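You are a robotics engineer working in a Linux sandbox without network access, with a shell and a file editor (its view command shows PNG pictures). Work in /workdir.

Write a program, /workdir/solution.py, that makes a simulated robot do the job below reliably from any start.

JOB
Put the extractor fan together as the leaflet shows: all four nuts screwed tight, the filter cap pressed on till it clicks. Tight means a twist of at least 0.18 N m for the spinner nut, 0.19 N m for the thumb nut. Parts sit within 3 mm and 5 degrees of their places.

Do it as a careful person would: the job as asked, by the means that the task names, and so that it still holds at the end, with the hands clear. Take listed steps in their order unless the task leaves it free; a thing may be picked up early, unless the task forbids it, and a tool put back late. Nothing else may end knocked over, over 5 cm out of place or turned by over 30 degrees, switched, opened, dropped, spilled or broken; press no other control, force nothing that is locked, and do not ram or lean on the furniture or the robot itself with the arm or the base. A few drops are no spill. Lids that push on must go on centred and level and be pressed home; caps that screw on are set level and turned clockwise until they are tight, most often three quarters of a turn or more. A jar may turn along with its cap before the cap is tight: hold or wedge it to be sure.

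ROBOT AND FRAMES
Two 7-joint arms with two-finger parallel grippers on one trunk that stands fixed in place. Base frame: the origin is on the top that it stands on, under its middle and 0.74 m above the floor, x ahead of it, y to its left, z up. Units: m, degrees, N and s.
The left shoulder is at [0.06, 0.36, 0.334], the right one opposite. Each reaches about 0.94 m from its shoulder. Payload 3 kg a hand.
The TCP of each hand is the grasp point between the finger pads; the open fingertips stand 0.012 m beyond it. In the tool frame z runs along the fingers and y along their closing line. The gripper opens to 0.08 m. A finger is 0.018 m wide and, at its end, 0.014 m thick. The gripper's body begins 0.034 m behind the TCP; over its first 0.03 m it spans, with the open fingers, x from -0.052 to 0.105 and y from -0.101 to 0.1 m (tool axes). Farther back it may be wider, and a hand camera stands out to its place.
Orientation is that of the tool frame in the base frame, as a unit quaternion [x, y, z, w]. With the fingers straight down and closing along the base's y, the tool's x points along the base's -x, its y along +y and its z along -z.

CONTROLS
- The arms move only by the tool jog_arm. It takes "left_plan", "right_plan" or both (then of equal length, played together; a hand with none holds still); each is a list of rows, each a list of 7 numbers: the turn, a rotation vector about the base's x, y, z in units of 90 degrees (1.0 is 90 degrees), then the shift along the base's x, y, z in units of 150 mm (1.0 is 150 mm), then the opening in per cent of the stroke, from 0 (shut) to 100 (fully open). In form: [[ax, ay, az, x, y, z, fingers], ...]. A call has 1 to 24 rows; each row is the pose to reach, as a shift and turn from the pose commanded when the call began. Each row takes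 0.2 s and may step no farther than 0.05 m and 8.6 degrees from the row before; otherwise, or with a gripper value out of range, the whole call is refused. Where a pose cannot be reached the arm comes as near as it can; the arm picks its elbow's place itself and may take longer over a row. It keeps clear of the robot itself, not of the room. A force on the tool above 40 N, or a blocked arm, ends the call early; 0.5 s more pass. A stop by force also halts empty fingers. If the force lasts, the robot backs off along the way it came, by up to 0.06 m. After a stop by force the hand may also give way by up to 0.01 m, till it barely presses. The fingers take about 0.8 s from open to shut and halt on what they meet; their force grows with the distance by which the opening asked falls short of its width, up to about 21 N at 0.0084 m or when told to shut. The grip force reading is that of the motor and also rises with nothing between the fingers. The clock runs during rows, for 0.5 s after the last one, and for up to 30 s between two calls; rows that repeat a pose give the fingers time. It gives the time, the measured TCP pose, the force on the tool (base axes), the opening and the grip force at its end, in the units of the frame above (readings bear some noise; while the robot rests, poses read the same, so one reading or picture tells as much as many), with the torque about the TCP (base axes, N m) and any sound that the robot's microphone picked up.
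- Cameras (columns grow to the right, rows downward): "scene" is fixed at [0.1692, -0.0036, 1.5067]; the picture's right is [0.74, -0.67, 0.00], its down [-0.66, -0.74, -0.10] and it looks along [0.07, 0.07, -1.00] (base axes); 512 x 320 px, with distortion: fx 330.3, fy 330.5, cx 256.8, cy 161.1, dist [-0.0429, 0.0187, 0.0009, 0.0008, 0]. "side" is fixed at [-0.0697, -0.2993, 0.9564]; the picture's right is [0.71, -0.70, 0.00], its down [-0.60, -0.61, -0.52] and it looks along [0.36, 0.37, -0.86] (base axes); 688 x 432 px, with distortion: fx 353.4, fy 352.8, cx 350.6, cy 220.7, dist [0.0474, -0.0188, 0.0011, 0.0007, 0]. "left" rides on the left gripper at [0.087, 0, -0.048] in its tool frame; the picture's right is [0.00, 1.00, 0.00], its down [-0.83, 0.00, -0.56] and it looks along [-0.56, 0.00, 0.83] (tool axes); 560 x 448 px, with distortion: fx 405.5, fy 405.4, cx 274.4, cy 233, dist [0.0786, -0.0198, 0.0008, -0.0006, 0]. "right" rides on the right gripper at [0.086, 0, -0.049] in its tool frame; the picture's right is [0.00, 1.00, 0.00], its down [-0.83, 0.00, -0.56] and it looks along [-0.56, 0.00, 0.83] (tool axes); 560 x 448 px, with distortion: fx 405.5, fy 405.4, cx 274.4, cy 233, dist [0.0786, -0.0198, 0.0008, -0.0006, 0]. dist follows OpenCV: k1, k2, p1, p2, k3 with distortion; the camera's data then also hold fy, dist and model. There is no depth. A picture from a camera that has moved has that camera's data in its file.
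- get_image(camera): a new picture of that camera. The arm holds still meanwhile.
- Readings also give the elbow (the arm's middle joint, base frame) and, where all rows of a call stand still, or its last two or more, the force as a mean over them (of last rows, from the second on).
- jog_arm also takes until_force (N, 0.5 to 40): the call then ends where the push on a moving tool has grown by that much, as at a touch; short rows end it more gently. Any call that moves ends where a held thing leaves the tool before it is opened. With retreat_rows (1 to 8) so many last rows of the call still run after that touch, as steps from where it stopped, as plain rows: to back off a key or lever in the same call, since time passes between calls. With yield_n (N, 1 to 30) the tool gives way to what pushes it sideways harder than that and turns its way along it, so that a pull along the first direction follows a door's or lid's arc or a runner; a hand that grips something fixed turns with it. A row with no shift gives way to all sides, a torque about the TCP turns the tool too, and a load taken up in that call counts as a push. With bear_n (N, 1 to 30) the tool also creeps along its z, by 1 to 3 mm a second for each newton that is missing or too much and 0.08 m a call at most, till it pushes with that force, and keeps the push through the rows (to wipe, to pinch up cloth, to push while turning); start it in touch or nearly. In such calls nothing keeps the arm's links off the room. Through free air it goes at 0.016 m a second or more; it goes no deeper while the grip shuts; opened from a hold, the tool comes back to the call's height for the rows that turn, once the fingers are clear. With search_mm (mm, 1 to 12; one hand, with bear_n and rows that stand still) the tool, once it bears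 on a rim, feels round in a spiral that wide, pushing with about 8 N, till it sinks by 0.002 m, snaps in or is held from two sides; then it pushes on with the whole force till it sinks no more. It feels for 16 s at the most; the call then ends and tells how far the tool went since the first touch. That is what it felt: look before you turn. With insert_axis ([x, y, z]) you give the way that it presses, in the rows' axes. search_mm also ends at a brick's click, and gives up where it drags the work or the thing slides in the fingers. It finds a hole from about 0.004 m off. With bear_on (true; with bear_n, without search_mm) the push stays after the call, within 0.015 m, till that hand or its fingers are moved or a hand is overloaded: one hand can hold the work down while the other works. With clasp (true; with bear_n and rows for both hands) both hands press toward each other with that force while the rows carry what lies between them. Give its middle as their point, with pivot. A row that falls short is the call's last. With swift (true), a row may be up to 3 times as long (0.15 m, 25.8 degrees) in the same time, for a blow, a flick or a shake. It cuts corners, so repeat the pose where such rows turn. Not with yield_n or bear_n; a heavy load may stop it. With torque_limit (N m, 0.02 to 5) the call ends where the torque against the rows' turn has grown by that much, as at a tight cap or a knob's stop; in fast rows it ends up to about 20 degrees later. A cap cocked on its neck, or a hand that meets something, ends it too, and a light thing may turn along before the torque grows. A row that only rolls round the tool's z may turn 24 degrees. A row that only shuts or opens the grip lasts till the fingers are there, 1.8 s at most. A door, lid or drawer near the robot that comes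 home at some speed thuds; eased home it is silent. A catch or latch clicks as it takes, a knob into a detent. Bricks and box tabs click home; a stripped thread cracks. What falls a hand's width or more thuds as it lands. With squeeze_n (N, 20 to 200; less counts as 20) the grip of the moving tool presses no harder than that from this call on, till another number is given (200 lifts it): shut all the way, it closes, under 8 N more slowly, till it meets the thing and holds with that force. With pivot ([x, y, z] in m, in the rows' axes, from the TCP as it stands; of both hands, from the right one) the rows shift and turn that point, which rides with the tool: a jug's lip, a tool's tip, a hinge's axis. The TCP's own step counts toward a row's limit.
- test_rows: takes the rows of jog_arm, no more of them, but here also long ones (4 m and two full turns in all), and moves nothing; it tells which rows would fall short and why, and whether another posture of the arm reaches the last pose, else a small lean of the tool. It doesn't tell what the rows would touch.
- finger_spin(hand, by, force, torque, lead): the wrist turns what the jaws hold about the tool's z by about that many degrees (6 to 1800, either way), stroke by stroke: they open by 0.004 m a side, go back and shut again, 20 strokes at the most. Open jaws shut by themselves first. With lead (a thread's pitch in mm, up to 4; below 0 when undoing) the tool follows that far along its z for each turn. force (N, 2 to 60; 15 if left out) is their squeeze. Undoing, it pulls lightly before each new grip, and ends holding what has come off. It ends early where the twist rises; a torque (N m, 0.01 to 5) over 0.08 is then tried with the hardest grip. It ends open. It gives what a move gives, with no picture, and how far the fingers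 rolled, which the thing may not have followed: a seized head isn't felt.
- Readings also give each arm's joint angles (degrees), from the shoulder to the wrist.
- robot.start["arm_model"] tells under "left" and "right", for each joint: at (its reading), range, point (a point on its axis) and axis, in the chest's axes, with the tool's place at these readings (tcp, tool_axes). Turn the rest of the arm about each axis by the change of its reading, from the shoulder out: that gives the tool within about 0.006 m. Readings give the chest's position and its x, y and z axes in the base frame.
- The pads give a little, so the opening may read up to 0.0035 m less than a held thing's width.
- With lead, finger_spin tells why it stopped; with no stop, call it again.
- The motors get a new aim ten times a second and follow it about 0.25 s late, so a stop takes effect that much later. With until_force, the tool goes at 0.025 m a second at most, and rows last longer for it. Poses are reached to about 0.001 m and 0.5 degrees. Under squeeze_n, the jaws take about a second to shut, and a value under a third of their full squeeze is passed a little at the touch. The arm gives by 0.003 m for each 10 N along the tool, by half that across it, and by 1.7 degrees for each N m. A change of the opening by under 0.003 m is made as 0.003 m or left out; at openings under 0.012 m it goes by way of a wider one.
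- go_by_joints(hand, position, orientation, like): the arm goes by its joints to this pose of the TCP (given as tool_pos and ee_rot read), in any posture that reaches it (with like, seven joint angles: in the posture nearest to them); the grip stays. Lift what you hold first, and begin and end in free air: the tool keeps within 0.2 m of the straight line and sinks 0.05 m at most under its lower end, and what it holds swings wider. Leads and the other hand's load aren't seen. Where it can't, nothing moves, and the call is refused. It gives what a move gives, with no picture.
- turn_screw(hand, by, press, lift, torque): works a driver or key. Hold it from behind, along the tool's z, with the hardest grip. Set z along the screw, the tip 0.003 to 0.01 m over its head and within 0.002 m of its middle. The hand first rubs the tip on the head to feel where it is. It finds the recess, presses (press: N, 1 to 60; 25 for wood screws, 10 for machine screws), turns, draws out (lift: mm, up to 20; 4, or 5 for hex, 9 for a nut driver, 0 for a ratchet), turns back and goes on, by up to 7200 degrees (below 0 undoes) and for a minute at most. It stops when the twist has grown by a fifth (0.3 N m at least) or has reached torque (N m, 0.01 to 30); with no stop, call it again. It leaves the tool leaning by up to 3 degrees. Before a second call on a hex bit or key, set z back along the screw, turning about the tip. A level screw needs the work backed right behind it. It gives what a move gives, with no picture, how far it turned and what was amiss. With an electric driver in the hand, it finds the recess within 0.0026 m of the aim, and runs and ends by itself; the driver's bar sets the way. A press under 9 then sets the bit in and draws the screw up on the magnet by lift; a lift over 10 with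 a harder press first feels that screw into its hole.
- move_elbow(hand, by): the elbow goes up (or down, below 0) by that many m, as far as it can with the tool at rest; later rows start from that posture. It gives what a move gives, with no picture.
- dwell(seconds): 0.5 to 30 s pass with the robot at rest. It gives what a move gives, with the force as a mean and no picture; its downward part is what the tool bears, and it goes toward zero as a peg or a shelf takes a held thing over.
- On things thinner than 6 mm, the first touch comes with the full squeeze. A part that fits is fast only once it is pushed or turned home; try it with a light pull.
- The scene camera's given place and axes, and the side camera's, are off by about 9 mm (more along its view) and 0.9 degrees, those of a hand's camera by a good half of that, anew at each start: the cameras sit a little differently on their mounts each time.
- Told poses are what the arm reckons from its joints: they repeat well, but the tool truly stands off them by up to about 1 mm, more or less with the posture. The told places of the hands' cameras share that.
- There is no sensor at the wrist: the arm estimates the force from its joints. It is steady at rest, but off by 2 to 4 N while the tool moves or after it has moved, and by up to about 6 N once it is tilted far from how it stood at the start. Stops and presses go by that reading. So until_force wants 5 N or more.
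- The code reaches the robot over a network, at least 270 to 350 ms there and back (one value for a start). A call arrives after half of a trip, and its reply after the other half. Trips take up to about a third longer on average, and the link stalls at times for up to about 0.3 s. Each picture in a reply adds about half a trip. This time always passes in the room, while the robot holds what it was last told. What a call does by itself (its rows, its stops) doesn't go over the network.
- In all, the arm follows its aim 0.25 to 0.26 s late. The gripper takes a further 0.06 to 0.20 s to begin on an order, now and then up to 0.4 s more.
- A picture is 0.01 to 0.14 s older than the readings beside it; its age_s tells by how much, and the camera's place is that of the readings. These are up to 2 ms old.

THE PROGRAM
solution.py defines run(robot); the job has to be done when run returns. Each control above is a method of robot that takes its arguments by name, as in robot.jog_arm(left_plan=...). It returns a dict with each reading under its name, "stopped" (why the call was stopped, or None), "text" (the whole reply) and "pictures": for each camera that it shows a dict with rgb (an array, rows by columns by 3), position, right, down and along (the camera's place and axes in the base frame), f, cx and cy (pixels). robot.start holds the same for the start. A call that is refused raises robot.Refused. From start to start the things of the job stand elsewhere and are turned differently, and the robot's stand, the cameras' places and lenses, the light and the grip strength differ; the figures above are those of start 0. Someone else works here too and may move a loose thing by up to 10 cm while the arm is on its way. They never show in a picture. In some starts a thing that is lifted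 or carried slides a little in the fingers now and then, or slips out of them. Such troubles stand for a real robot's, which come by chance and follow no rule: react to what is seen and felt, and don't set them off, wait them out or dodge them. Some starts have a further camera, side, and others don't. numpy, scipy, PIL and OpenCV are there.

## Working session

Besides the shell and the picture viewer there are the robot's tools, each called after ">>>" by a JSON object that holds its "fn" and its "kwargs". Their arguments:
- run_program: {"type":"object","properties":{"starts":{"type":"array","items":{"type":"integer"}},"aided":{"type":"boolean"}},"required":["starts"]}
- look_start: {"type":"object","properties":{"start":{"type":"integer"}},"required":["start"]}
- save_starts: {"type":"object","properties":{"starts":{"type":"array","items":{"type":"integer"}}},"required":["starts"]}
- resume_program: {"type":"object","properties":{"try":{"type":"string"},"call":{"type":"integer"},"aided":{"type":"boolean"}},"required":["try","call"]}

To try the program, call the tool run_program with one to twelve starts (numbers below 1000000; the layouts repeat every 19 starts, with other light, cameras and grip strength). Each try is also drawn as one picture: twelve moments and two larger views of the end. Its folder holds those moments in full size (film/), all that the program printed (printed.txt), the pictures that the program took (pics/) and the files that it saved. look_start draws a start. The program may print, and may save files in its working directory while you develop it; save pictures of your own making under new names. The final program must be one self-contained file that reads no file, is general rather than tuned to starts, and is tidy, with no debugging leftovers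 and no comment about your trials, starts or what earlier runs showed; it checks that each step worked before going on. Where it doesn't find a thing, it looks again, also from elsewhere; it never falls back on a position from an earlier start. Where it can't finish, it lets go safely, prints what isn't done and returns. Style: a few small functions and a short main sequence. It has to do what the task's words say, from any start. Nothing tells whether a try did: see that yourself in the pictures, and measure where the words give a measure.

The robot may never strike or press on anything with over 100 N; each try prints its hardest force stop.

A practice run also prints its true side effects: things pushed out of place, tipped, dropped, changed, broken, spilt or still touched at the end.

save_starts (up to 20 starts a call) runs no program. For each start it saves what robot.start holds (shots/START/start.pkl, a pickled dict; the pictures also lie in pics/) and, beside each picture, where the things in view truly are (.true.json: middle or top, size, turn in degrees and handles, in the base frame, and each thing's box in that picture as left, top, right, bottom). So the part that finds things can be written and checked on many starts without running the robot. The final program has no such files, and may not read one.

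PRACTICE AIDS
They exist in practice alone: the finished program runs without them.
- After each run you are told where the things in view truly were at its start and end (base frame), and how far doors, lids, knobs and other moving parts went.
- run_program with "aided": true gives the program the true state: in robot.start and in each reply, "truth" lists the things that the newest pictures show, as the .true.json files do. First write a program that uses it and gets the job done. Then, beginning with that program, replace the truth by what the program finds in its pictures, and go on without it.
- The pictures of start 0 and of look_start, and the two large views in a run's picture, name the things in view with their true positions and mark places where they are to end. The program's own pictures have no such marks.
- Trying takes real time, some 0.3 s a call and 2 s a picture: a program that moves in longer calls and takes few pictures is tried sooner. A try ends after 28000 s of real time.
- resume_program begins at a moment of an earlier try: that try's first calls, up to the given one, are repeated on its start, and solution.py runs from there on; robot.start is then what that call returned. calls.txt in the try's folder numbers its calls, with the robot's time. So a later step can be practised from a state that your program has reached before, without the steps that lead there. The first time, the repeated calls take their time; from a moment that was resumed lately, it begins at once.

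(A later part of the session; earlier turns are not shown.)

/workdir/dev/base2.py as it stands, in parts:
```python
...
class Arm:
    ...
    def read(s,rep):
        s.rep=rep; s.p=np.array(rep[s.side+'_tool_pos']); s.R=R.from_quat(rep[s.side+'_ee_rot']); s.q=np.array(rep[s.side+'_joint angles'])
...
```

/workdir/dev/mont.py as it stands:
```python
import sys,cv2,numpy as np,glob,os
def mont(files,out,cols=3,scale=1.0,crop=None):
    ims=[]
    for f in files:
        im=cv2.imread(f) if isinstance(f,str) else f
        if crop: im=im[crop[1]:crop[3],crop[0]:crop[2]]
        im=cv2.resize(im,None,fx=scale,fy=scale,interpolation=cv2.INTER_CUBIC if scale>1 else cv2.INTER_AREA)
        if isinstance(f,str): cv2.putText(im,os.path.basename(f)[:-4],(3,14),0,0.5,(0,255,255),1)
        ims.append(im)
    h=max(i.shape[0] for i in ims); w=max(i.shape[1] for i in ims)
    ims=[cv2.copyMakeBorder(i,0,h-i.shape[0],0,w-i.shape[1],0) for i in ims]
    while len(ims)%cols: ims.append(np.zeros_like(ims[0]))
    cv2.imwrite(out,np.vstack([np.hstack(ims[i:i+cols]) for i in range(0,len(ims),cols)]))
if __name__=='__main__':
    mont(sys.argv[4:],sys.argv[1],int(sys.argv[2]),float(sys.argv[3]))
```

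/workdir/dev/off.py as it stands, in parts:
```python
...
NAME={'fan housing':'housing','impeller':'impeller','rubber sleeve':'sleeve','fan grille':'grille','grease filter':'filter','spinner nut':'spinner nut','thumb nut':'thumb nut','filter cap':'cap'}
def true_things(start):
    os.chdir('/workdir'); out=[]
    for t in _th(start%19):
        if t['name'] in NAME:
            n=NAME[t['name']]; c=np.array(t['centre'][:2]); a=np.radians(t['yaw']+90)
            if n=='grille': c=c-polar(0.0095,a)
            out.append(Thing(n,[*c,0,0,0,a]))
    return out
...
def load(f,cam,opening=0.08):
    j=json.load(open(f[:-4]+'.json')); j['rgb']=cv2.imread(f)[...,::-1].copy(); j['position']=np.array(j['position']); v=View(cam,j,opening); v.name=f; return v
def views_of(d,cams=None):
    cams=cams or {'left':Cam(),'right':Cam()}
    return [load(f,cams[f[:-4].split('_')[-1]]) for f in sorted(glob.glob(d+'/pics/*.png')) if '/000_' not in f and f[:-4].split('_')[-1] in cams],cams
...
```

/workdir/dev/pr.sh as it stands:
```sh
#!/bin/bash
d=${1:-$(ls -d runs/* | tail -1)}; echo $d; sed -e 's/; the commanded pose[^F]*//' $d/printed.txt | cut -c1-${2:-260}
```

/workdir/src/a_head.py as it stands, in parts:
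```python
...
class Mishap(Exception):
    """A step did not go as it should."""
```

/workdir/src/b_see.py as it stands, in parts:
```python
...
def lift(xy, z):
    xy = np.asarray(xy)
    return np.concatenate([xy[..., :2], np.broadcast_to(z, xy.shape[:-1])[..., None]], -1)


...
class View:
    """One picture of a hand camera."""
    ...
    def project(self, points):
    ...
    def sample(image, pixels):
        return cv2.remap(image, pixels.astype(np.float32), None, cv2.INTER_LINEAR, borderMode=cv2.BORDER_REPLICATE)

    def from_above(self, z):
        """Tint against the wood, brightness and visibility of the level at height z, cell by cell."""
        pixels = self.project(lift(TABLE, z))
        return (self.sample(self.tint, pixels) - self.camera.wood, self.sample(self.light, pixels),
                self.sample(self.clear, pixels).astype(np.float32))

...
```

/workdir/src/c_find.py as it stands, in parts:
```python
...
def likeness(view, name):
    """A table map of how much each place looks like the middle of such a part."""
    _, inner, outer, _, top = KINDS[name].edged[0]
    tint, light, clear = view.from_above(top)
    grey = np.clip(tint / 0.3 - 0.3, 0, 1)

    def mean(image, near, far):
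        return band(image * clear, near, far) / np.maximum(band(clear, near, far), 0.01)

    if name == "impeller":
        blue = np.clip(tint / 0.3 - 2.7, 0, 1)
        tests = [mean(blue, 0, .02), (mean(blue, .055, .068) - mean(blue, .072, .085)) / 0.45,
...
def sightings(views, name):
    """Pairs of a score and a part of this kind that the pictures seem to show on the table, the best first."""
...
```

View /workdir/tmp/a.png

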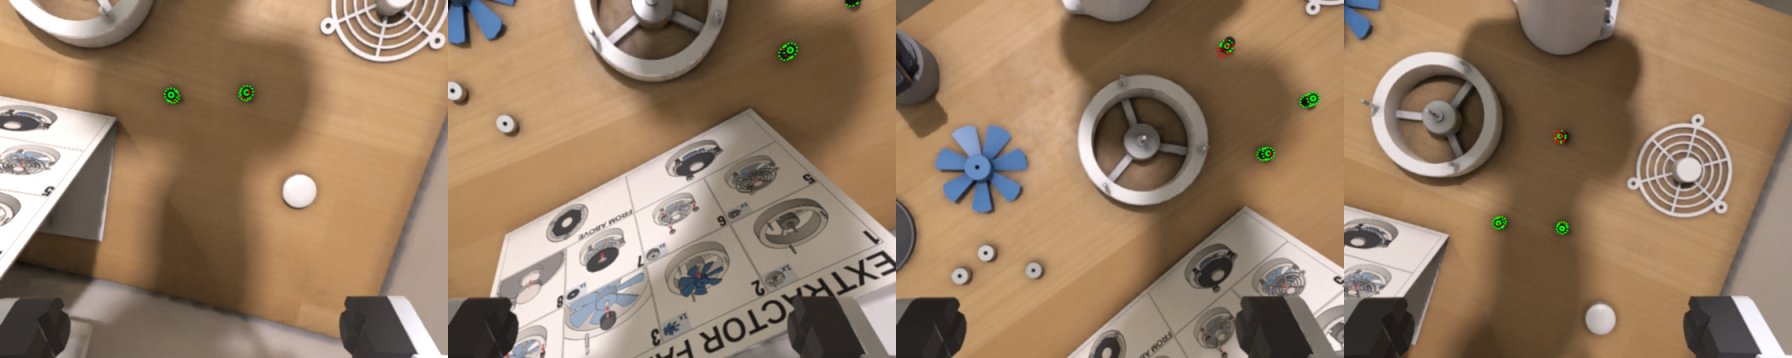

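```bash
cd /workdir && python3 - <<'E'
s=open('/workdir/src/c_find.py').read()
s=s.replace("view.from_above(top)","view.from_above(top / 2 if name == \"sleeve\" else top)")
s+='''

def apart(thing, others, gap=0.0):
    return all(np.linalg.norm(thing.xy - other.xy) > thing.radius + other.radius + gap for other in others)


def identify(views, names):
    """The parts on the table that best fit the pictures: at most one for each of the names."""
    pairs = [pair for name in dict.fromkeys(names) for pair in sightings(views, name)]
    wanted, things = list(names), []
    for score, thing in sorted(pairs, key=lambda pair: -pair[0]):
        if score > 0.25 and thing.name in wanted and apart(thing, things, -0.02):
            wanted.remove(thing.name)
            things.append(thing)
    return things


def calibrate(camera, views, marks):
    """Finds the error of the camera's mount with which its pictures agree about where the marks are."""
    names, places = [mark.name for mark in marks], np.array([mark.xy for mark in marks])
    for reach in (0.03, 0.004):
        seen = []
        for view in views:
            for thing in identify([view], names):
                misses = np.linalg.norm(places - thing.xy, axis=1) + (np.array(names) != thing.name)
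                if misses.min() < reach:
                    top = thing.edged[0][5]
                    seen.append((view, misses.argmin(), top, view.project(lift(thing.xy, top))))
        if len(seen) < len(views):
            raise Mishap("too few parts in sight to calibrate a camera by")

        def misfit(guess):
            camera.error, spots = guess[:6], guess[6:].reshape(-1, 2)
            pixels = [view.project(lift(spots[k], top)) - pixel for view, k, top, pixel in seen]
            return np.r_[np.ravel(pixels), camera.error / 0.03, (spots - places).ravel() / 0.03]

        best = least_squares(misfit, np.r_[camera.error, places.ravel()], loss="soft_l1", f_scale=0.5, x_scale=1e-3).x
        camera.error, places = best[:6], best[6:].reshape(-1, 2)
'''
open('/workdir/src/c_find.py','w').write(s)
E
cat > src/d_room.py <<'E'


# ---------------------------------------------------------------- the room

def disc(radius):
    size = round(radius / CELL)
    return (np.hypot(*np.mgrid[-size:size + 1, -size:size + 1]) <= size + 0.3).astype(np.uint8)


def distance_to(xy):
    return np.linalg.norm(TABLE - xy, axis=2)


def room_heights(views, parts):
    """A table map of how high everything but the parts may stand. What no picture shows as plain wood is
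    taken: by a leaflet that slopes up at the far side, by a wall if it runs all along, or else by clutter."""
    wood = np.zeros(TABLE.shape[:2], bool)
    for view in views:
        tint, light, clear = view.from_above(0)
        ridges = cv2.morphologyEx(light, cv2.MORPH_TOPHAT, disc(0.025))
        plain = (np.abs(tint) < 0.3) & (ridges < 0.3)
        wood |= plain & (clear > 0.99)
    for part in parts:
        wood |= distance_to(part.xy) < 1.15 * part.radius + 0.012
    taken = cv2.morphologyEx(np.uint8(~wood), cv2.MORPH_OPEN, disc(0.004))
    taken = cv2.morphologyEx(taken, cv2.MORPH_CLOSE, disc(0.02))
    far = TABLE[..., 0] > 0.48
    heights = taken * np.where(far, np.minimum(1.4 * CELL * np.cumsum(taken * far, axis=0), 0.28), 0.11)
    heights[:, (taken.mean(0) > 0.9) & (TABLE[0, :, 1] > 0.4)] = 2
    return heights.astype(np.float32)
E
cat > dev/t8.py <<'E'
exec(open('/workdir/dev/off.py').read())
import time
ALL=[n for n,k in KINDS.items() for _ in range(k.count)]
cal=pickle.load(open('tmp/cal.pkl','rb'))
def roomim(H,things,st):
    im=cv2.applyColorMap(np.uint8(np.clip(H/0.3,0,1)*255),cv2.COLORMAP_JET); im[H==0]=255
    P=lambda x,y:(int((y+.7)/CELL),int(x/CELL))
    for t in things: cv2.circle(im,P(*t.xy),int(t.radius/CELL),(0,140,0),2)
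    f=f'runs/016_start{st}/seen.json'
    for t in json.load(open(f)):
        if t['name'] not in NAME:
            a=np.radians(t['yaw']); R=np.array([[np.cos(a),-np.sin(a)],[np.sin(a),np.cos(a)]])
            q=np.array([[1,1],[1,-1],[-1,-1],[-1,1]])*np.array(t['size'][:2])/2@R.T+t['centre'][:2]
            cv2.polylines(im,[np.array([P(*k) for k in q])],True,(0,0,0),1)
    return im[::-1,::-1].copy()
for d in sorted(glob.glob('runs/016_*'))[int(sys.argv[1])::2]:
    st=int(d.split('start')[1]); V,cams=views_of(d); t0=time.time()
    if len(sys.argv)>2:
        for s,c in cams.items(): c.error,c.wood=cal[st,s]
    else:
        for s,c in cams.items(): c.wood=cal[st,s][1]
        marks=identify(V[:8],[n for n in ALL if n in ('impeller','spinner nut','sleeve','thumb nut')])
        for s,c in cams.items():
            calibrate(c,[v for v in V[:20] if v.camera is c],marks); print(st,s,len(marks),((c.error-cal[st,s][0])*1000).round(1),round(time.time()-t0))
    P=identify(V[:8],ALL); T=true_things(st)
    print(st,len(P),np.array([min(np.linalg.norm(t.xy-p.xy) for p in P if p.name==t.name) for t in T]).max())
    cv2.imwrite(f'tmp/room{st}.png',roomim(room_heights(V[:8],P),P,st))
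E
(OMP_NUM_THREADS=1 python3 dev/t8.py 0 & OMP_NUM_THREADS=1 python3 dev/t8.py 1; wait); python3 dev/mont.py tmp/a.png 3 0.72 tmp/room*.png
```

```text
21 left 8 [-0.   0.1 -0.1  0.1  0.   0.1] 17
21 right 8 [ 0.3 -0.1 -0.1 -0.7 -0.9  0.4] 30
21 12 0.0026379772977579417
23 left 8 [ 0.1 -0.   0.1 -0.6 -0.2  0. ] 16
23 right 8 [-0.   0.4 -0.1  0.6 -0.5  1.1] 28
23 12 0.0015139573262515692
25 left 8 [-0.   0.4 -1.3  0.3  0.2  0.8] 17
25 right 8 [-0.1 -0.4  0.1 -1.1  0.2  0.9] 30
25 12 0.002371103353783597
27 left 8 [-0.  -0.  -0.  -0.1  0.   0.3] 16
27 right 8 [-0.  -0.3  0.4 -0.6 -0.2 -0. ] 29
27 12 0.00218977064872136
19 left 8 [-0.   0.1  0.1 -0.1  0.2 -0.3] 17
19 right 8 [-0.7 -2.7  0.1 -6.7  1.6 -0.4] 30
19 12 0.002100292880451595
22 left 8 [-0.   0.4 -0.2  0.6 -0.  -0.1] 14
22 right 8 [-0.2  0.6  0.2  1.   0.3  0.4] 25
22 12 0.0025789248747792406
24 left 8 [-0.  -0.1 -0.1 -0.3  0.2  0. ] 16
24 right 8 [ 0.  -0.1  0.2 -0.  -0.   0.3] 29
24 12 0.0019324692354974744
26 left 8 [ 0.5 -0.  -0.6 -0.3 -0.6 -0.3] 16
26 right 8 [-0.   0.1  0.1  0.1  0.2  0.2] 28
26 12 0.0016627120939059663
28 left 8 [-0.4  0.2 -0.3  0.3  1.2 -0.6] 17
28 right 8 [-0.2 -0.   0.2 -0.3  0.3  0.4] 30
28 12 0.002164710083189686
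```

View /workdir/tmp/a.png

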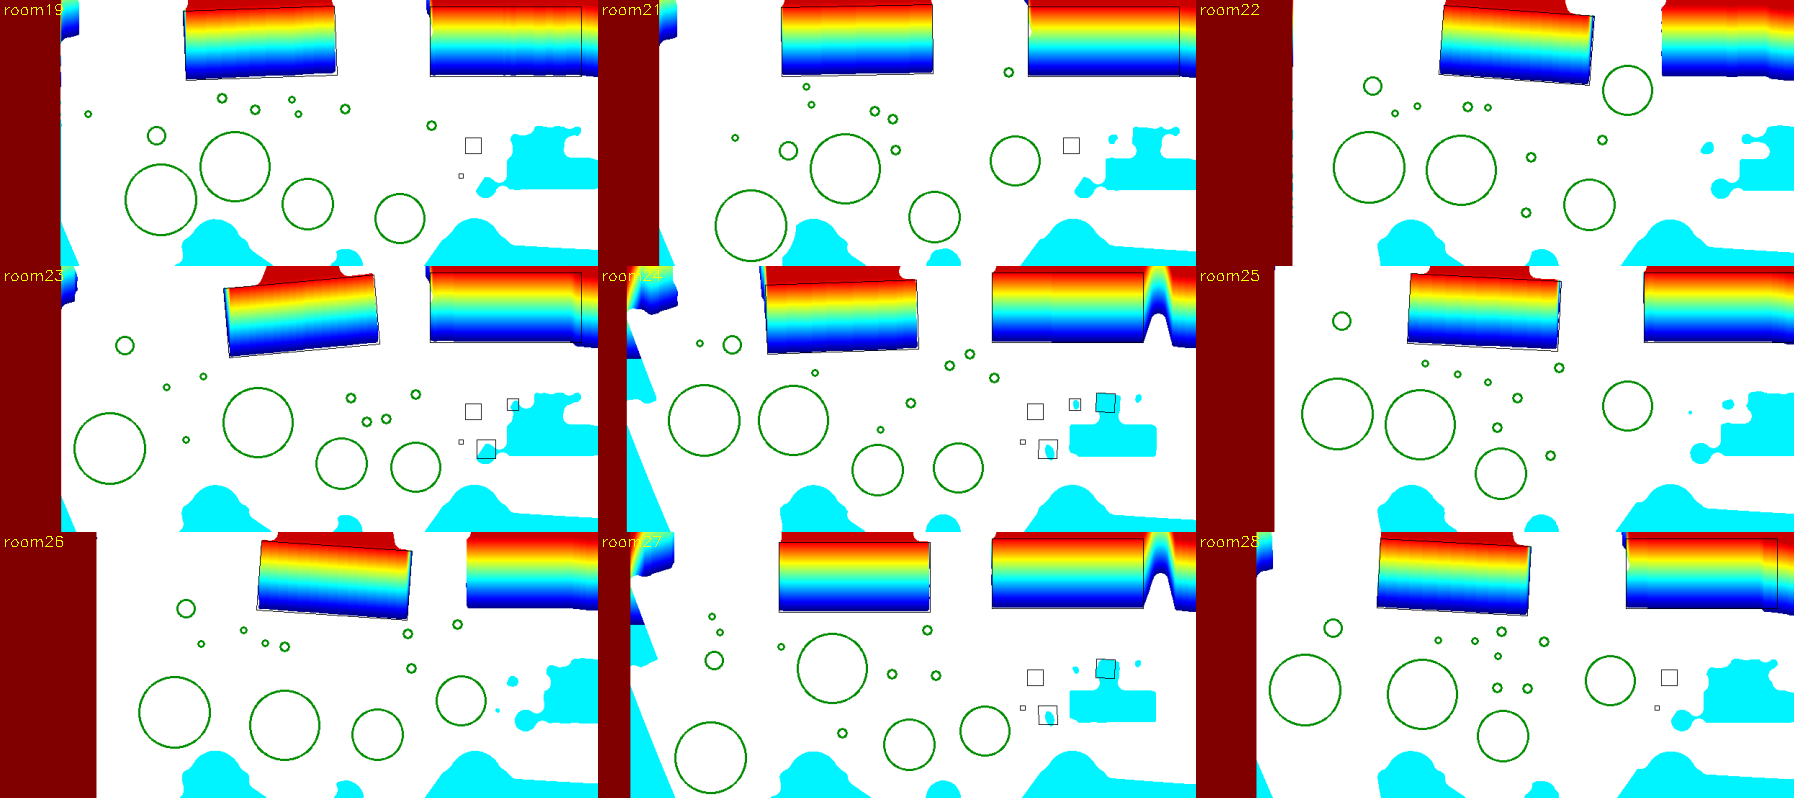

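```bash
cd /workdir && cat > dev/t9.py <<'E'
exec(open('/workdir/dev/off.py').read())
cal=pickle.load(open('tmp/cal.pkl','rb')); ims=[]
for st in (19,21,24,26,28):
    V,cams=views_of(f'runs/016_start{st}')
    for s,c in cams.items(): c.error,c.wood=cal[st,s]
    for k in (0,5,7):
        v=V[k]; px=v.project(lift(TABLE,0)); rgb=View.sample(v.shot['rgb'][...,::-1].copy(),px)
        tint,light,clear=v.from_above(0)
        g=cv2.morphologyEx(light,cv2.MORPH_GRADIENT,disc(0.003))
        c=(slice(60,240),slice(90,280))
        ims+= [(rgb*clear[...,None]).astype(np.uint8)[c][::-1,::-1], cv2.applyColorMap(np.uint8(np.clip(g/0.6,0,1)*255*clear),cv2.COLORMAP_JET)[c][::-1,::-1]]
mont(ims,'tmp/a.png',6,1.3)
E
python3 dev/t9.py
```

```text
(no output)
```

View /workdir/tmp/a.png

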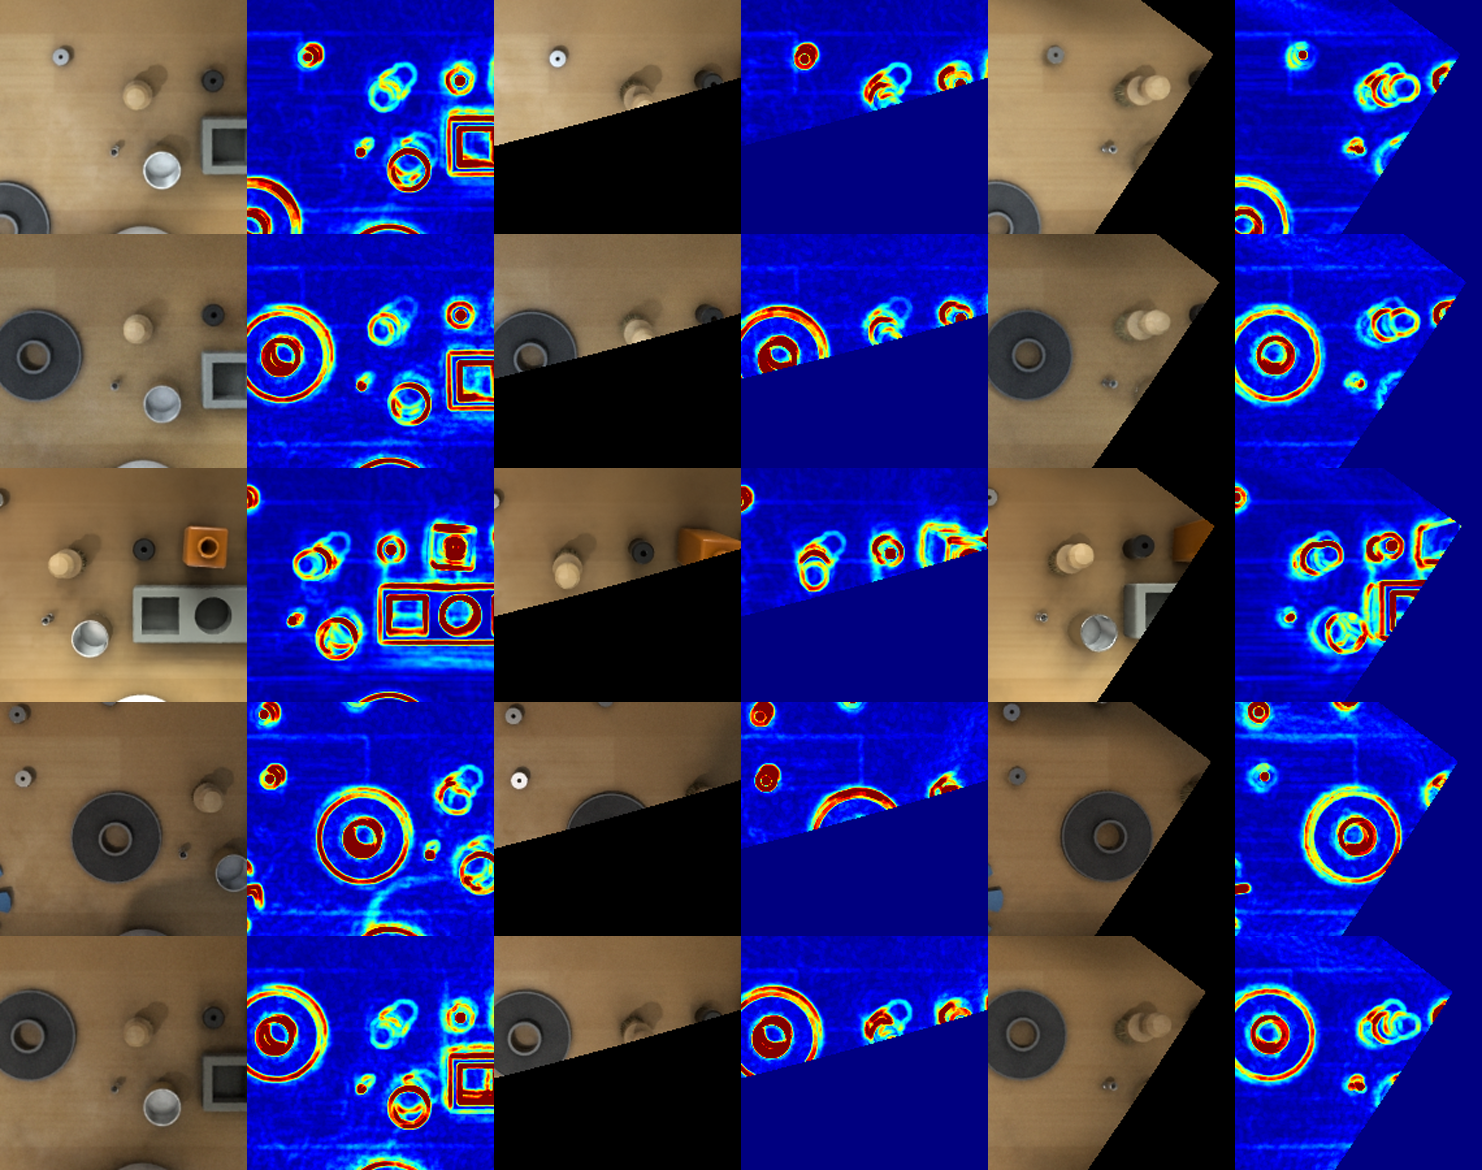

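```bash
cd /workdir && python3 - <<'E'
s=open('/workdir/src/d_room.py').read()
a=s.index('    wood = np.zeros'); b=s.index('    far = ')
s=s[:a]+'''    known = np.any([distance_to(part.xy) < 1.15 * part.radius + 0.012 for part in parts], axis=0)
    free = known.copy()
    for view in views:
        tint, light, clear = view.from_above(0)
        edges = np.uint8((cv2.morphologyEx(light, cv2.MORPH_GRADIENT, disc(0.003)) > 0.23) & ~known)
        blobs = cv2.morphologyEx(cv2.morphologyEx(edges, cv2.MORPH_CLOSE, disc(0.014)), cv2.MORPH_OPEN, disc(0.008))
        free |= (np.abs(tint) < 0.3) & (blobs == 0) & (clear > 0.99)
    taken = cv2.morphologyEx(np.uint8(~free), cv2.MORPH_OPEN, disc(0.004))
    taken = cv2.morphologyEx(taken, cv2.MORPH_CLOSE, disc(0.02))
'''+s[b:]
open('/workdir/src/d_room.py','w').write(s)
E
(OMP_NUM_THREADS=1 python3 dev/t8.py 0 x & OMP_NUM_THREADS=1 python3 dev/t8.py 1 x; wait) >/dev/null; python3 dev/mont.py tmp/a.png 3 0.72 tmp/room*.png
```

```text
(no output)
```

View /workdir/tmp/a.png

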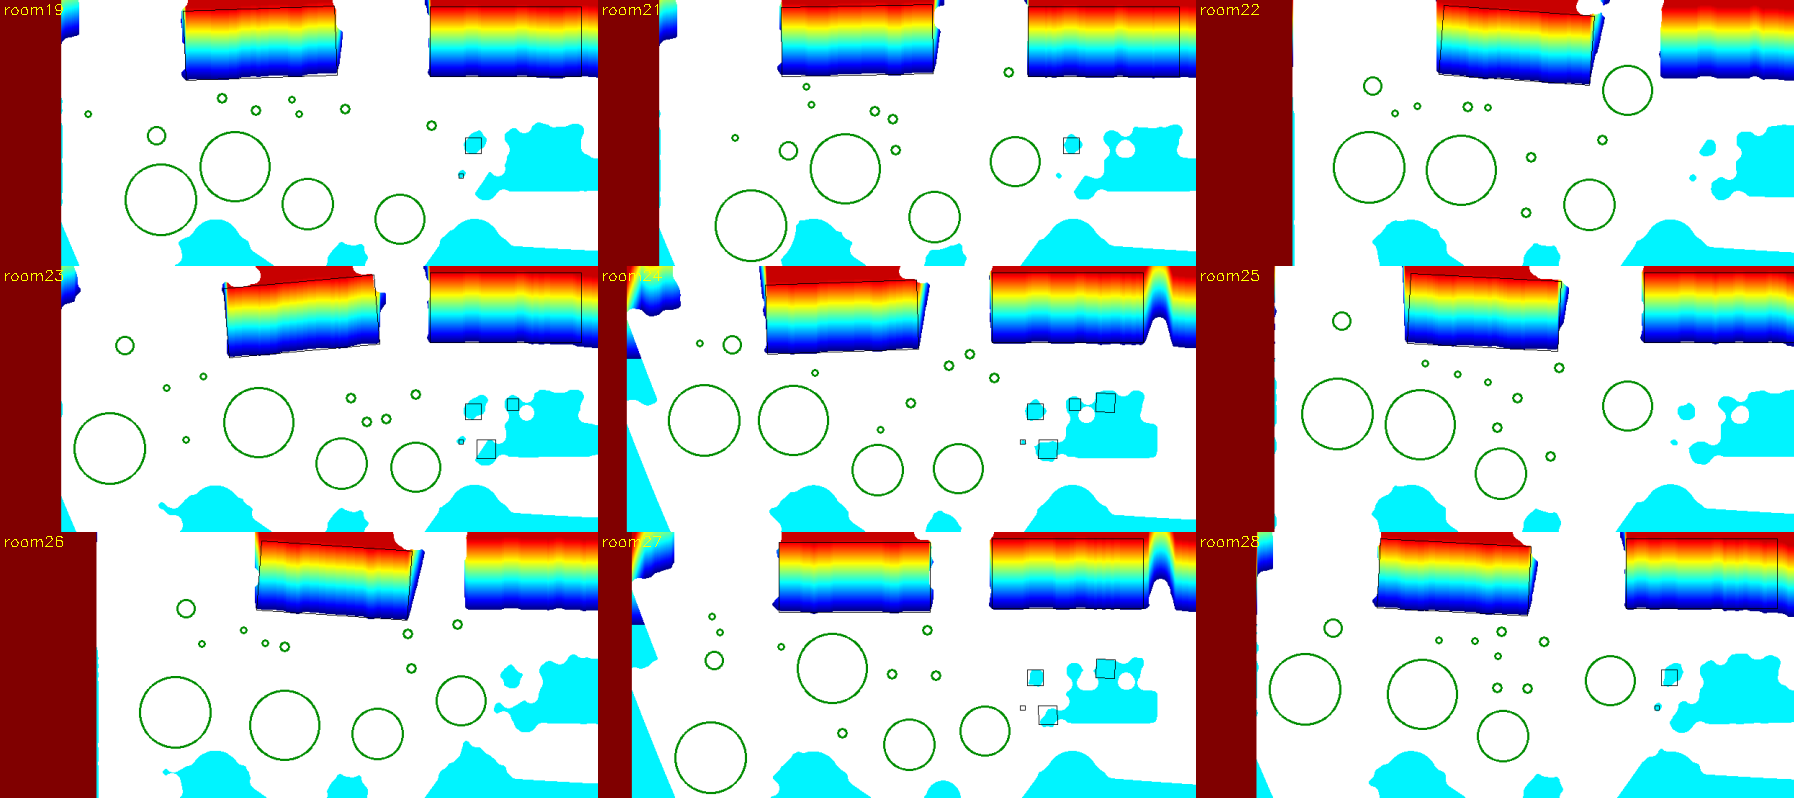

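```bash
cd /workdir && cat dev/e10.py | cut -c1-220; bash dev/pr.sh runs/014_start0 330 | sed -e 's/ q \[[^]]*\]//' | tail -12; bash dev/pr.sh runs/015_start0 420 | grep -A1 spin | sed -e 's/ q \[[^]]*\]//' | head -12
```

```text
def run(robot):
    L=Arm(robot,'left'); A=Arm(robot,'right')
    H=np.array([0.3037,-0.017]); S=np.array([0.3897,-0.0345])
    def spin(**kw):
        r=robot.finger_spin(hand='right',**kw); A.read(r); A.cp,A.cR=A.p,A.R; A.open=r['right_opening']/0.0008; A.show(f'spin{kw}'); truth(robot,'thumb nut')
    L.grip(0.075); L.go([*H,0.2]); L.pic()
    c=(0.362,0.525); L.go([0.36,0.4,0.2],0); L.go([*c,0.12]); L.pic(); L.go([*c,0.015]); L.pic(); L.grip(0); L.pic(); L.go([*c,0.15]); L.go([*H,0.16]); L.pic(); L.go([*H,0.122]); L.pic()
    L.go([*H,0.09],until_force=6); truth(robot,'filter cap','left')
    for n in (10,16,22,28):
        L.still(4,bear_n=n); print(L.rep['text'][-300:] if 'click' in L.rep['text'] else '', [k for k in L.rep if not k.startswith(('left','right'))]); truth(robot,'filter cap','left')
    L.grip(0.075); L.go([*H,0.2]); truth(robot,'filter cap','left'); L.go([0.40,0.52,0.45],0)
    A.go([*S,0.2],100); A.grip(0.04); A.go([*S,0.086]); truth(robot,'thumb nut')
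    for tq in (0.12,0.2,0.26,0.34,0.5):
        A.go([*S,0.086],60); A.grip(0); A.roll(130); truth(robot,'thumb nut'); spin(by=200,lead=1,torque=tq)
    A.go([*S,0.086],150)
    for tq in (0.2,0.25,0.3,0.35)*2:
        A.grip(0); A.roll(110,step=4,torque_limit=tq); A.grip(0.04); A.go([*S,0.086],150)
    truth(robot,'thumb nut'); A.go([*S,0.2]); A.go([0.42,-0.1,0.2],0)
    for tq in (0.12,0.16,0.2,0.25):
        A.roll(-40,step=4,torque_limit=tq); A.roll(0)
    A.grip(0)
    for pitch in (25,40,55,70,-20,-35):
        A.go([0.42,-0.2,0.11],0 if pitch<0 or pitch<30 else 90,pitch); A.go([0.42,-0.2,0.0],until_force=8); A.go([0.42,-0.2,0.11]); A.go([0.42,-0.2,0.11],None,0)
r go[ 0.42 -0.2   0.11] t 736.8 p [ 0.4196 -0.1997  0.1094] err [-0.4  0.3 -0.6] [ 0.4 -0.  -0.2] F [-1.0, -0.2, -0.2] M [0.27, -0.21, -0.08] w 0.0 0.0 ['hardest press of base, trunk or arm so far: 35 N']
r go[ 0.42 -0.2   0.  ] t 740.4 p [ 0.4181 -0.2048  0.0797] err [-1.9 -4.8 79.7] [ 0.5 -0.1 -0.1] F [-0.2, -0.4, -1.3] M [0.03, -0.36, -0.32] w 0.0 0.1 ['the right wrist leant on something, up to 43 N', 'hardest press of base, trunk or arm so far: 41 N', 'stopped in row 2 (right hand): the 
r go[ 0.42 -0.2   0.11] t 741.4 p [ 0.4193 -0.2002  0.11  ] err [-0.7 -0.2  0. ] [ 0.2 -0.1  0.1] F [-0.5, -1.4, -1.6] M [0.14, -0.32, -0.24] w 0.0 0.0 ['hardest press of base, trunk or arm so far: 41 N']
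r go[ 0.42 -0.2   0.11] t 744.1 p [ 0.4197 -0.1999  0.1106] err [-0.3  0.1  0.6] [ 0.2 -0.1  0.3] F [0.0, 0.7, -1.4] M [-0.02, -0.01, 0.11] w 0.0 0.0 ['hardest press of base, trunk or arm so far: 41 N']
r go[ 0.42 -0.2   0.11] t 747.3 p [ 0.4198 -0.1999  0.1104] err [-0.2  0.1  0.4] [ 0.2 -0.3 -0. ] F [-0.3, 1.9, 0.2] M [-0.32, -0.18, 0.03] w 0.0 0.1 ['hardest press of base, trunk or arm so far: 41 N']
r go[ 0.42 -0.2   0.  ] t 752.3 p [ 0.4201 -0.2     0.0147] err [ 0.1  0.  14.7] [ 0.1 -0.1  0.1] F [-0.6, 0.3, 0.8] M [-0.15, 0.01, 0.1] w 0.0 0.0 ['hardest press of base, trunk or arm so far: 41 N', 'stopped in row 3 (right hand): the force on the tool changed by as much as was ask
r go[ 0.42 -0.2   0.11] t 753.9 p [ 0.4195 -0.2001  0.1103] err [-0.5 -0.1  0.3] [0.1 0.  0. ] F [-1.0, 2.4, -0.6] M [-0.43, -0.15, -0.02] w 0.0 0.0 ['hardest press of base, trunk or arm so far: 41 N']
r go[ 0.42 -0.2   0.11] t 755.6 p [ 0.4193 -0.2001  0.1095] err [-0.7 -0.1 -0.5] [-0.1  0.1  0.1] F [-0.3, 1.3, -0.7] M [-0.23, -0.04, 0.1] w 0.0 0.0 ['hardest press of base, trunk or arm so far: 41 N']
r go[ 0.42 -0.2   0.11] t 758.6 p [ 0.4196 -0.1994  0.1098] err [-0.4  0.6 -0.2] [-0.3 -0.2 -0.1] F [-0.5, 0.4, -1.6] M [0.1, -0.14, -0.06] w 0.0 0.1 ['hardest press of base, trunk or arm so far: 41 N']
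r go[ 0.42 -0.2   0.  ] t 763.5 p [ 0.4199 -0.1997  0.0151] err [-0.1  0.3 15.1] [-0.3  0.1 -0.1] F [-0.8, 1.9, 0.2] M [-0.24, -0.16, -0.1] w 0.0 0.0 ['hardest press of base, trunk or arm so far: 41 N', 'stopped in row 3 (right hand): the force on the tool passed its limit at 40 N (t
r go[ 0.42 -0.2   0.11] t 764.9 p [ 0.4201 -0.2004  0.1104] err [ 0.1 -0.4  0.4] [-0.4  0.1 -0.1] F [-0.1, 1.5, -0.3] M [-0.19, 0.06, -0.25] w 0.0 0.1 ['hardest press of base, trunk or arm so far: 41 N']
r go[ 0.42 -0.2   0.11] t 766.7 p [ 0.4203 -0.2001  0.1101] err [ 0.3 -0.1  0.1] [-0.2 -0.2 -0.1] F [-0.3, 1.5, -0.4] M [-0.17, -0.1, 0.0] w 0.0 0.1 ['hardest press of base, trunk or arm so far: 41 N']
r spin{'by': 300, 'lead': 1, 'torque': 0.12} t 453.3 p [ 0.3897 -0.035   0.0908] err [0. 0. 0.] [0. 0. 0.] F [-0.8, 0.7, 0.5] M [-0.17, -0.1, 0.09] w 0.0394 0.2 ['fingers rolled: 300.0', 'strokes: 3']
  TRUTH [0.389, -0.035, 0.079] 25.0 [0.303, -0.017, 0.042] -102.0 rel 127.0
--
r spin{'by': 300, 'lead': 1, 'torque': 0.2} t 488.6 p [ 0.3892 -0.0353  0.0856] err [0. 0. 0.] [0. 0. 0.] F [-0.5, -0.3, -0.2] M [0.08, -0.06, -0.03] w 0.039 0.0 ['fingers rolled: 214.0', 'strokes: 5', 'stopped: the twist at the wrist rose to the torque asked for']
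  TRUTH [0.389, -0.035, 0.079] -52.0 [0.303, -0.017, 0.042] -102.0 rel 50.0
--
r spin{'by': 300, 'lead': 1, 'torque': 0.26} t 509.2 p [ 0.3902 -0.0352  0.0865] err [0. 0. 0.] [0. 0. 0.] F [1.4, 0.6, -0.9] M [-0.15, 0.1, 0.13] w 0.0387 0.1 ['fingers rolled: 42.0', 'strokes: 2', 'stopped: the twist at the wrist rose to the torque asked for']
  TRUTH [0.39, -0.035, 0.079] -51.0 [0.304, -0.017, 0.042] -102.0 rel 51.0
--
r spin{'by': 300, 'lead': 1, 'torque': 0.34} t 535.0 p [ 0.39  -0.036  0.087] err [0. 0. 0.] [0. 0. 0.] F [-0.9, -0.1, -0.7] M [0.05, -0.1, 0.19] w 0.039 0.0 ['fingers rolled: 300.0', 'strokes: 3']
  TRUTH [0.39, -0.038, 0.079] -54.0 [0.304, -0.018, 0.042] -103.0 rel 49.0
--
```

```bash
cd /workdir && bash dev/pr.sh runs/014_start0 400 | sed -e 's/ q \[[^]]*\]//' -e 's/ M \[[^]]*\]//' | grep -E "snap|still|truth filter|0.09 \]" | cut -c1-260 | head -12; bash dev/pr.sh runs/015_start0 420 | grep -B1 -m1 "TRUTH.*rel" | head -3 | cut -c1-200;  bash dev/pr.sh runs/015_start0 420 | grep "TRUTH" | head -8; head -c 600 runs/015_start0/calls.txt; ls runs/015_start0
```

```text
l go[ 0.304 -0.017  0.09 ] t 546.1 p [ 0.3031 -0.0167  0.1052] err [-0.6  0.3 15.2] [ 0.2  0.1 -0.1] F [-0.5, 0.8, -12.9] w 0.049 20.8 ['heard: snap', 'stopped in row 1 (left hand): the force on the tool changed by as much as was asked; the c']
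truth filter cap [([0.303, -0.017, 0.098], 20.0, 0)] [([0.303, -0.017, 0.042], -102.0)]
l still{'bear_n': 10} t 548.2 p [ 0.3037 -0.0175  0.1034] err [ 0.6 -0.8 -1.8] [-0.3 -0.1 -0.2] F [-2.5, 7.1, 9.5] w 0.049 19.9 
truth filter cap [([0.304, -0.017, 0.097], 21.0, 0)] [([0.303, -0.017, 0.042], -102.0)]
l still{'bear_n': 16} t 550.4 p [ 0.3037 -0.0175  0.1034] err [0. 0. 0.] [-0.1 -0.1  0.2] F [-3.5, 8.5, 14.7] w 0.049 21.1 
truth filter cap [([0.304, -0.017, 0.097], 21.0, 0)] [([0.303, -0.017, 0.042], -102.0)]
l still{'bear_n': 22} t 552.5 p [ 0.3041 -0.0182  0.1018] err [ 0.4 -0.7 -1.6] [-0.1 -0.1  0. ] F [-4.0, 9.6, 20.8] w 0.049 21.0 
truth filter cap [([0.303, -0.017, 0.097], 22.0, 0)] [([0.303, -0.017, 0.042], -102.0)]
l still{'bear_n': 28} t 554.6 p [ 0.3041 -0.0183  0.1015] err [ 0.  -0.1 -0.3] [-0.2 -0.  -0. ] F [-3.8, 11.1, 28.2] w 0.0486 20.7 
truth filter cap [([0.303, -0.017, 0.097], 22.0, 0)] [([0.303, -0.017, 0.042], -102.0)]
truth filter cap [([0.303, -0.017, 0.097], 22.0, 0)] [([0.303, -0.017, 0.042], -102.0)]
r go[ 0.39  -0.034  0.105] t 372.5 p [ 0.3898 -0.034   0.1048] err [ 0.2 -0.2 -0.2] [-0.1  0.1  0.1] q [  74.   13.  -27.  144.   14.   25. -200.] F [-0.5, 2.3, 0.5] M [-0.21, -0.15, 0.2] w 0.025 21.0
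  TRUTH [0.39, -0.034, 0.097] -105.0 [0.303, -0.017, 0.042] -101.0 rel -4.0
  TRUTH [0.39, -0.034, 0.097] -105.0 [0.303, -0.017, 0.042] -101.0 rel -4.0
  TRUTH [0.39, -0.034, 0.089] -107.0 [0.303, -0.017, 0.042] -101.0 rel -6.0
  TRUTH [0.39, -0.034, 0.08] -35.0 [0.303, -0.017, 0.042] -101.0 rel 66.0
  TRUTH [0.389, -0.035, 0.079] 25.0 [0.303, -0.017, 0.042] -102.0 rel 127.0
  TRUTH [0.389, -0.035, 0.079] 96.0 [0.303, -0.017, 0.042] -102.0 rel 198.0
  TRUTH [0.389, -0.035, 0.079] -52.0 [0.303, -0.017, 0.042] -102.0 rel 50.0
  TRUTH [0.39, -0.035, 0.079] 9.0 [0.304, -0.017, 0.042] -101.0 rel 110.0
  TRUTH [0.39, -0.035, 0.079] -51.0 [0.304, -0.017, 0.042] -102.0 rel 51.0
1 1.7 s go_by_joints
2 4.1 s go_by_joints
3 5.6 s jog_arm
4 8.2 s jog_arm
5 8.5 s get_image
6 10.1 s jog_arm
7 11.5 s jog_arm
8 13.3 s jog_arm
9 14.8 s jog_arm
10 15.1 s get_image
11 15.6 s get_image
12 19.7 s jog_arm
13 22.8 s jog_arm
14 25.4 s jog_arm
15 26.8 s jog_arm
16 27.2 s get_image
17 28.8 s jog_arm
18 32.1 s go_by_joints
19 33.6 s jog_arm
20 33.9 s get_image
21 36.0 s jog_arm
22 36.3 s get_image
23 37.9 s jog_arm
24 39.3 s jog_arm
25 39.7 s get_image
26 41.7 s go_by_joints
27 42.7 s jog_arm
28 43.1 s get_image
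29 43.6 s get_image
30 45.8 s jog_arm
31 46.1 s get_image
32 46.6 s get_imcalls.txt
film
film.png
pics
printed.txt
solution.py
```

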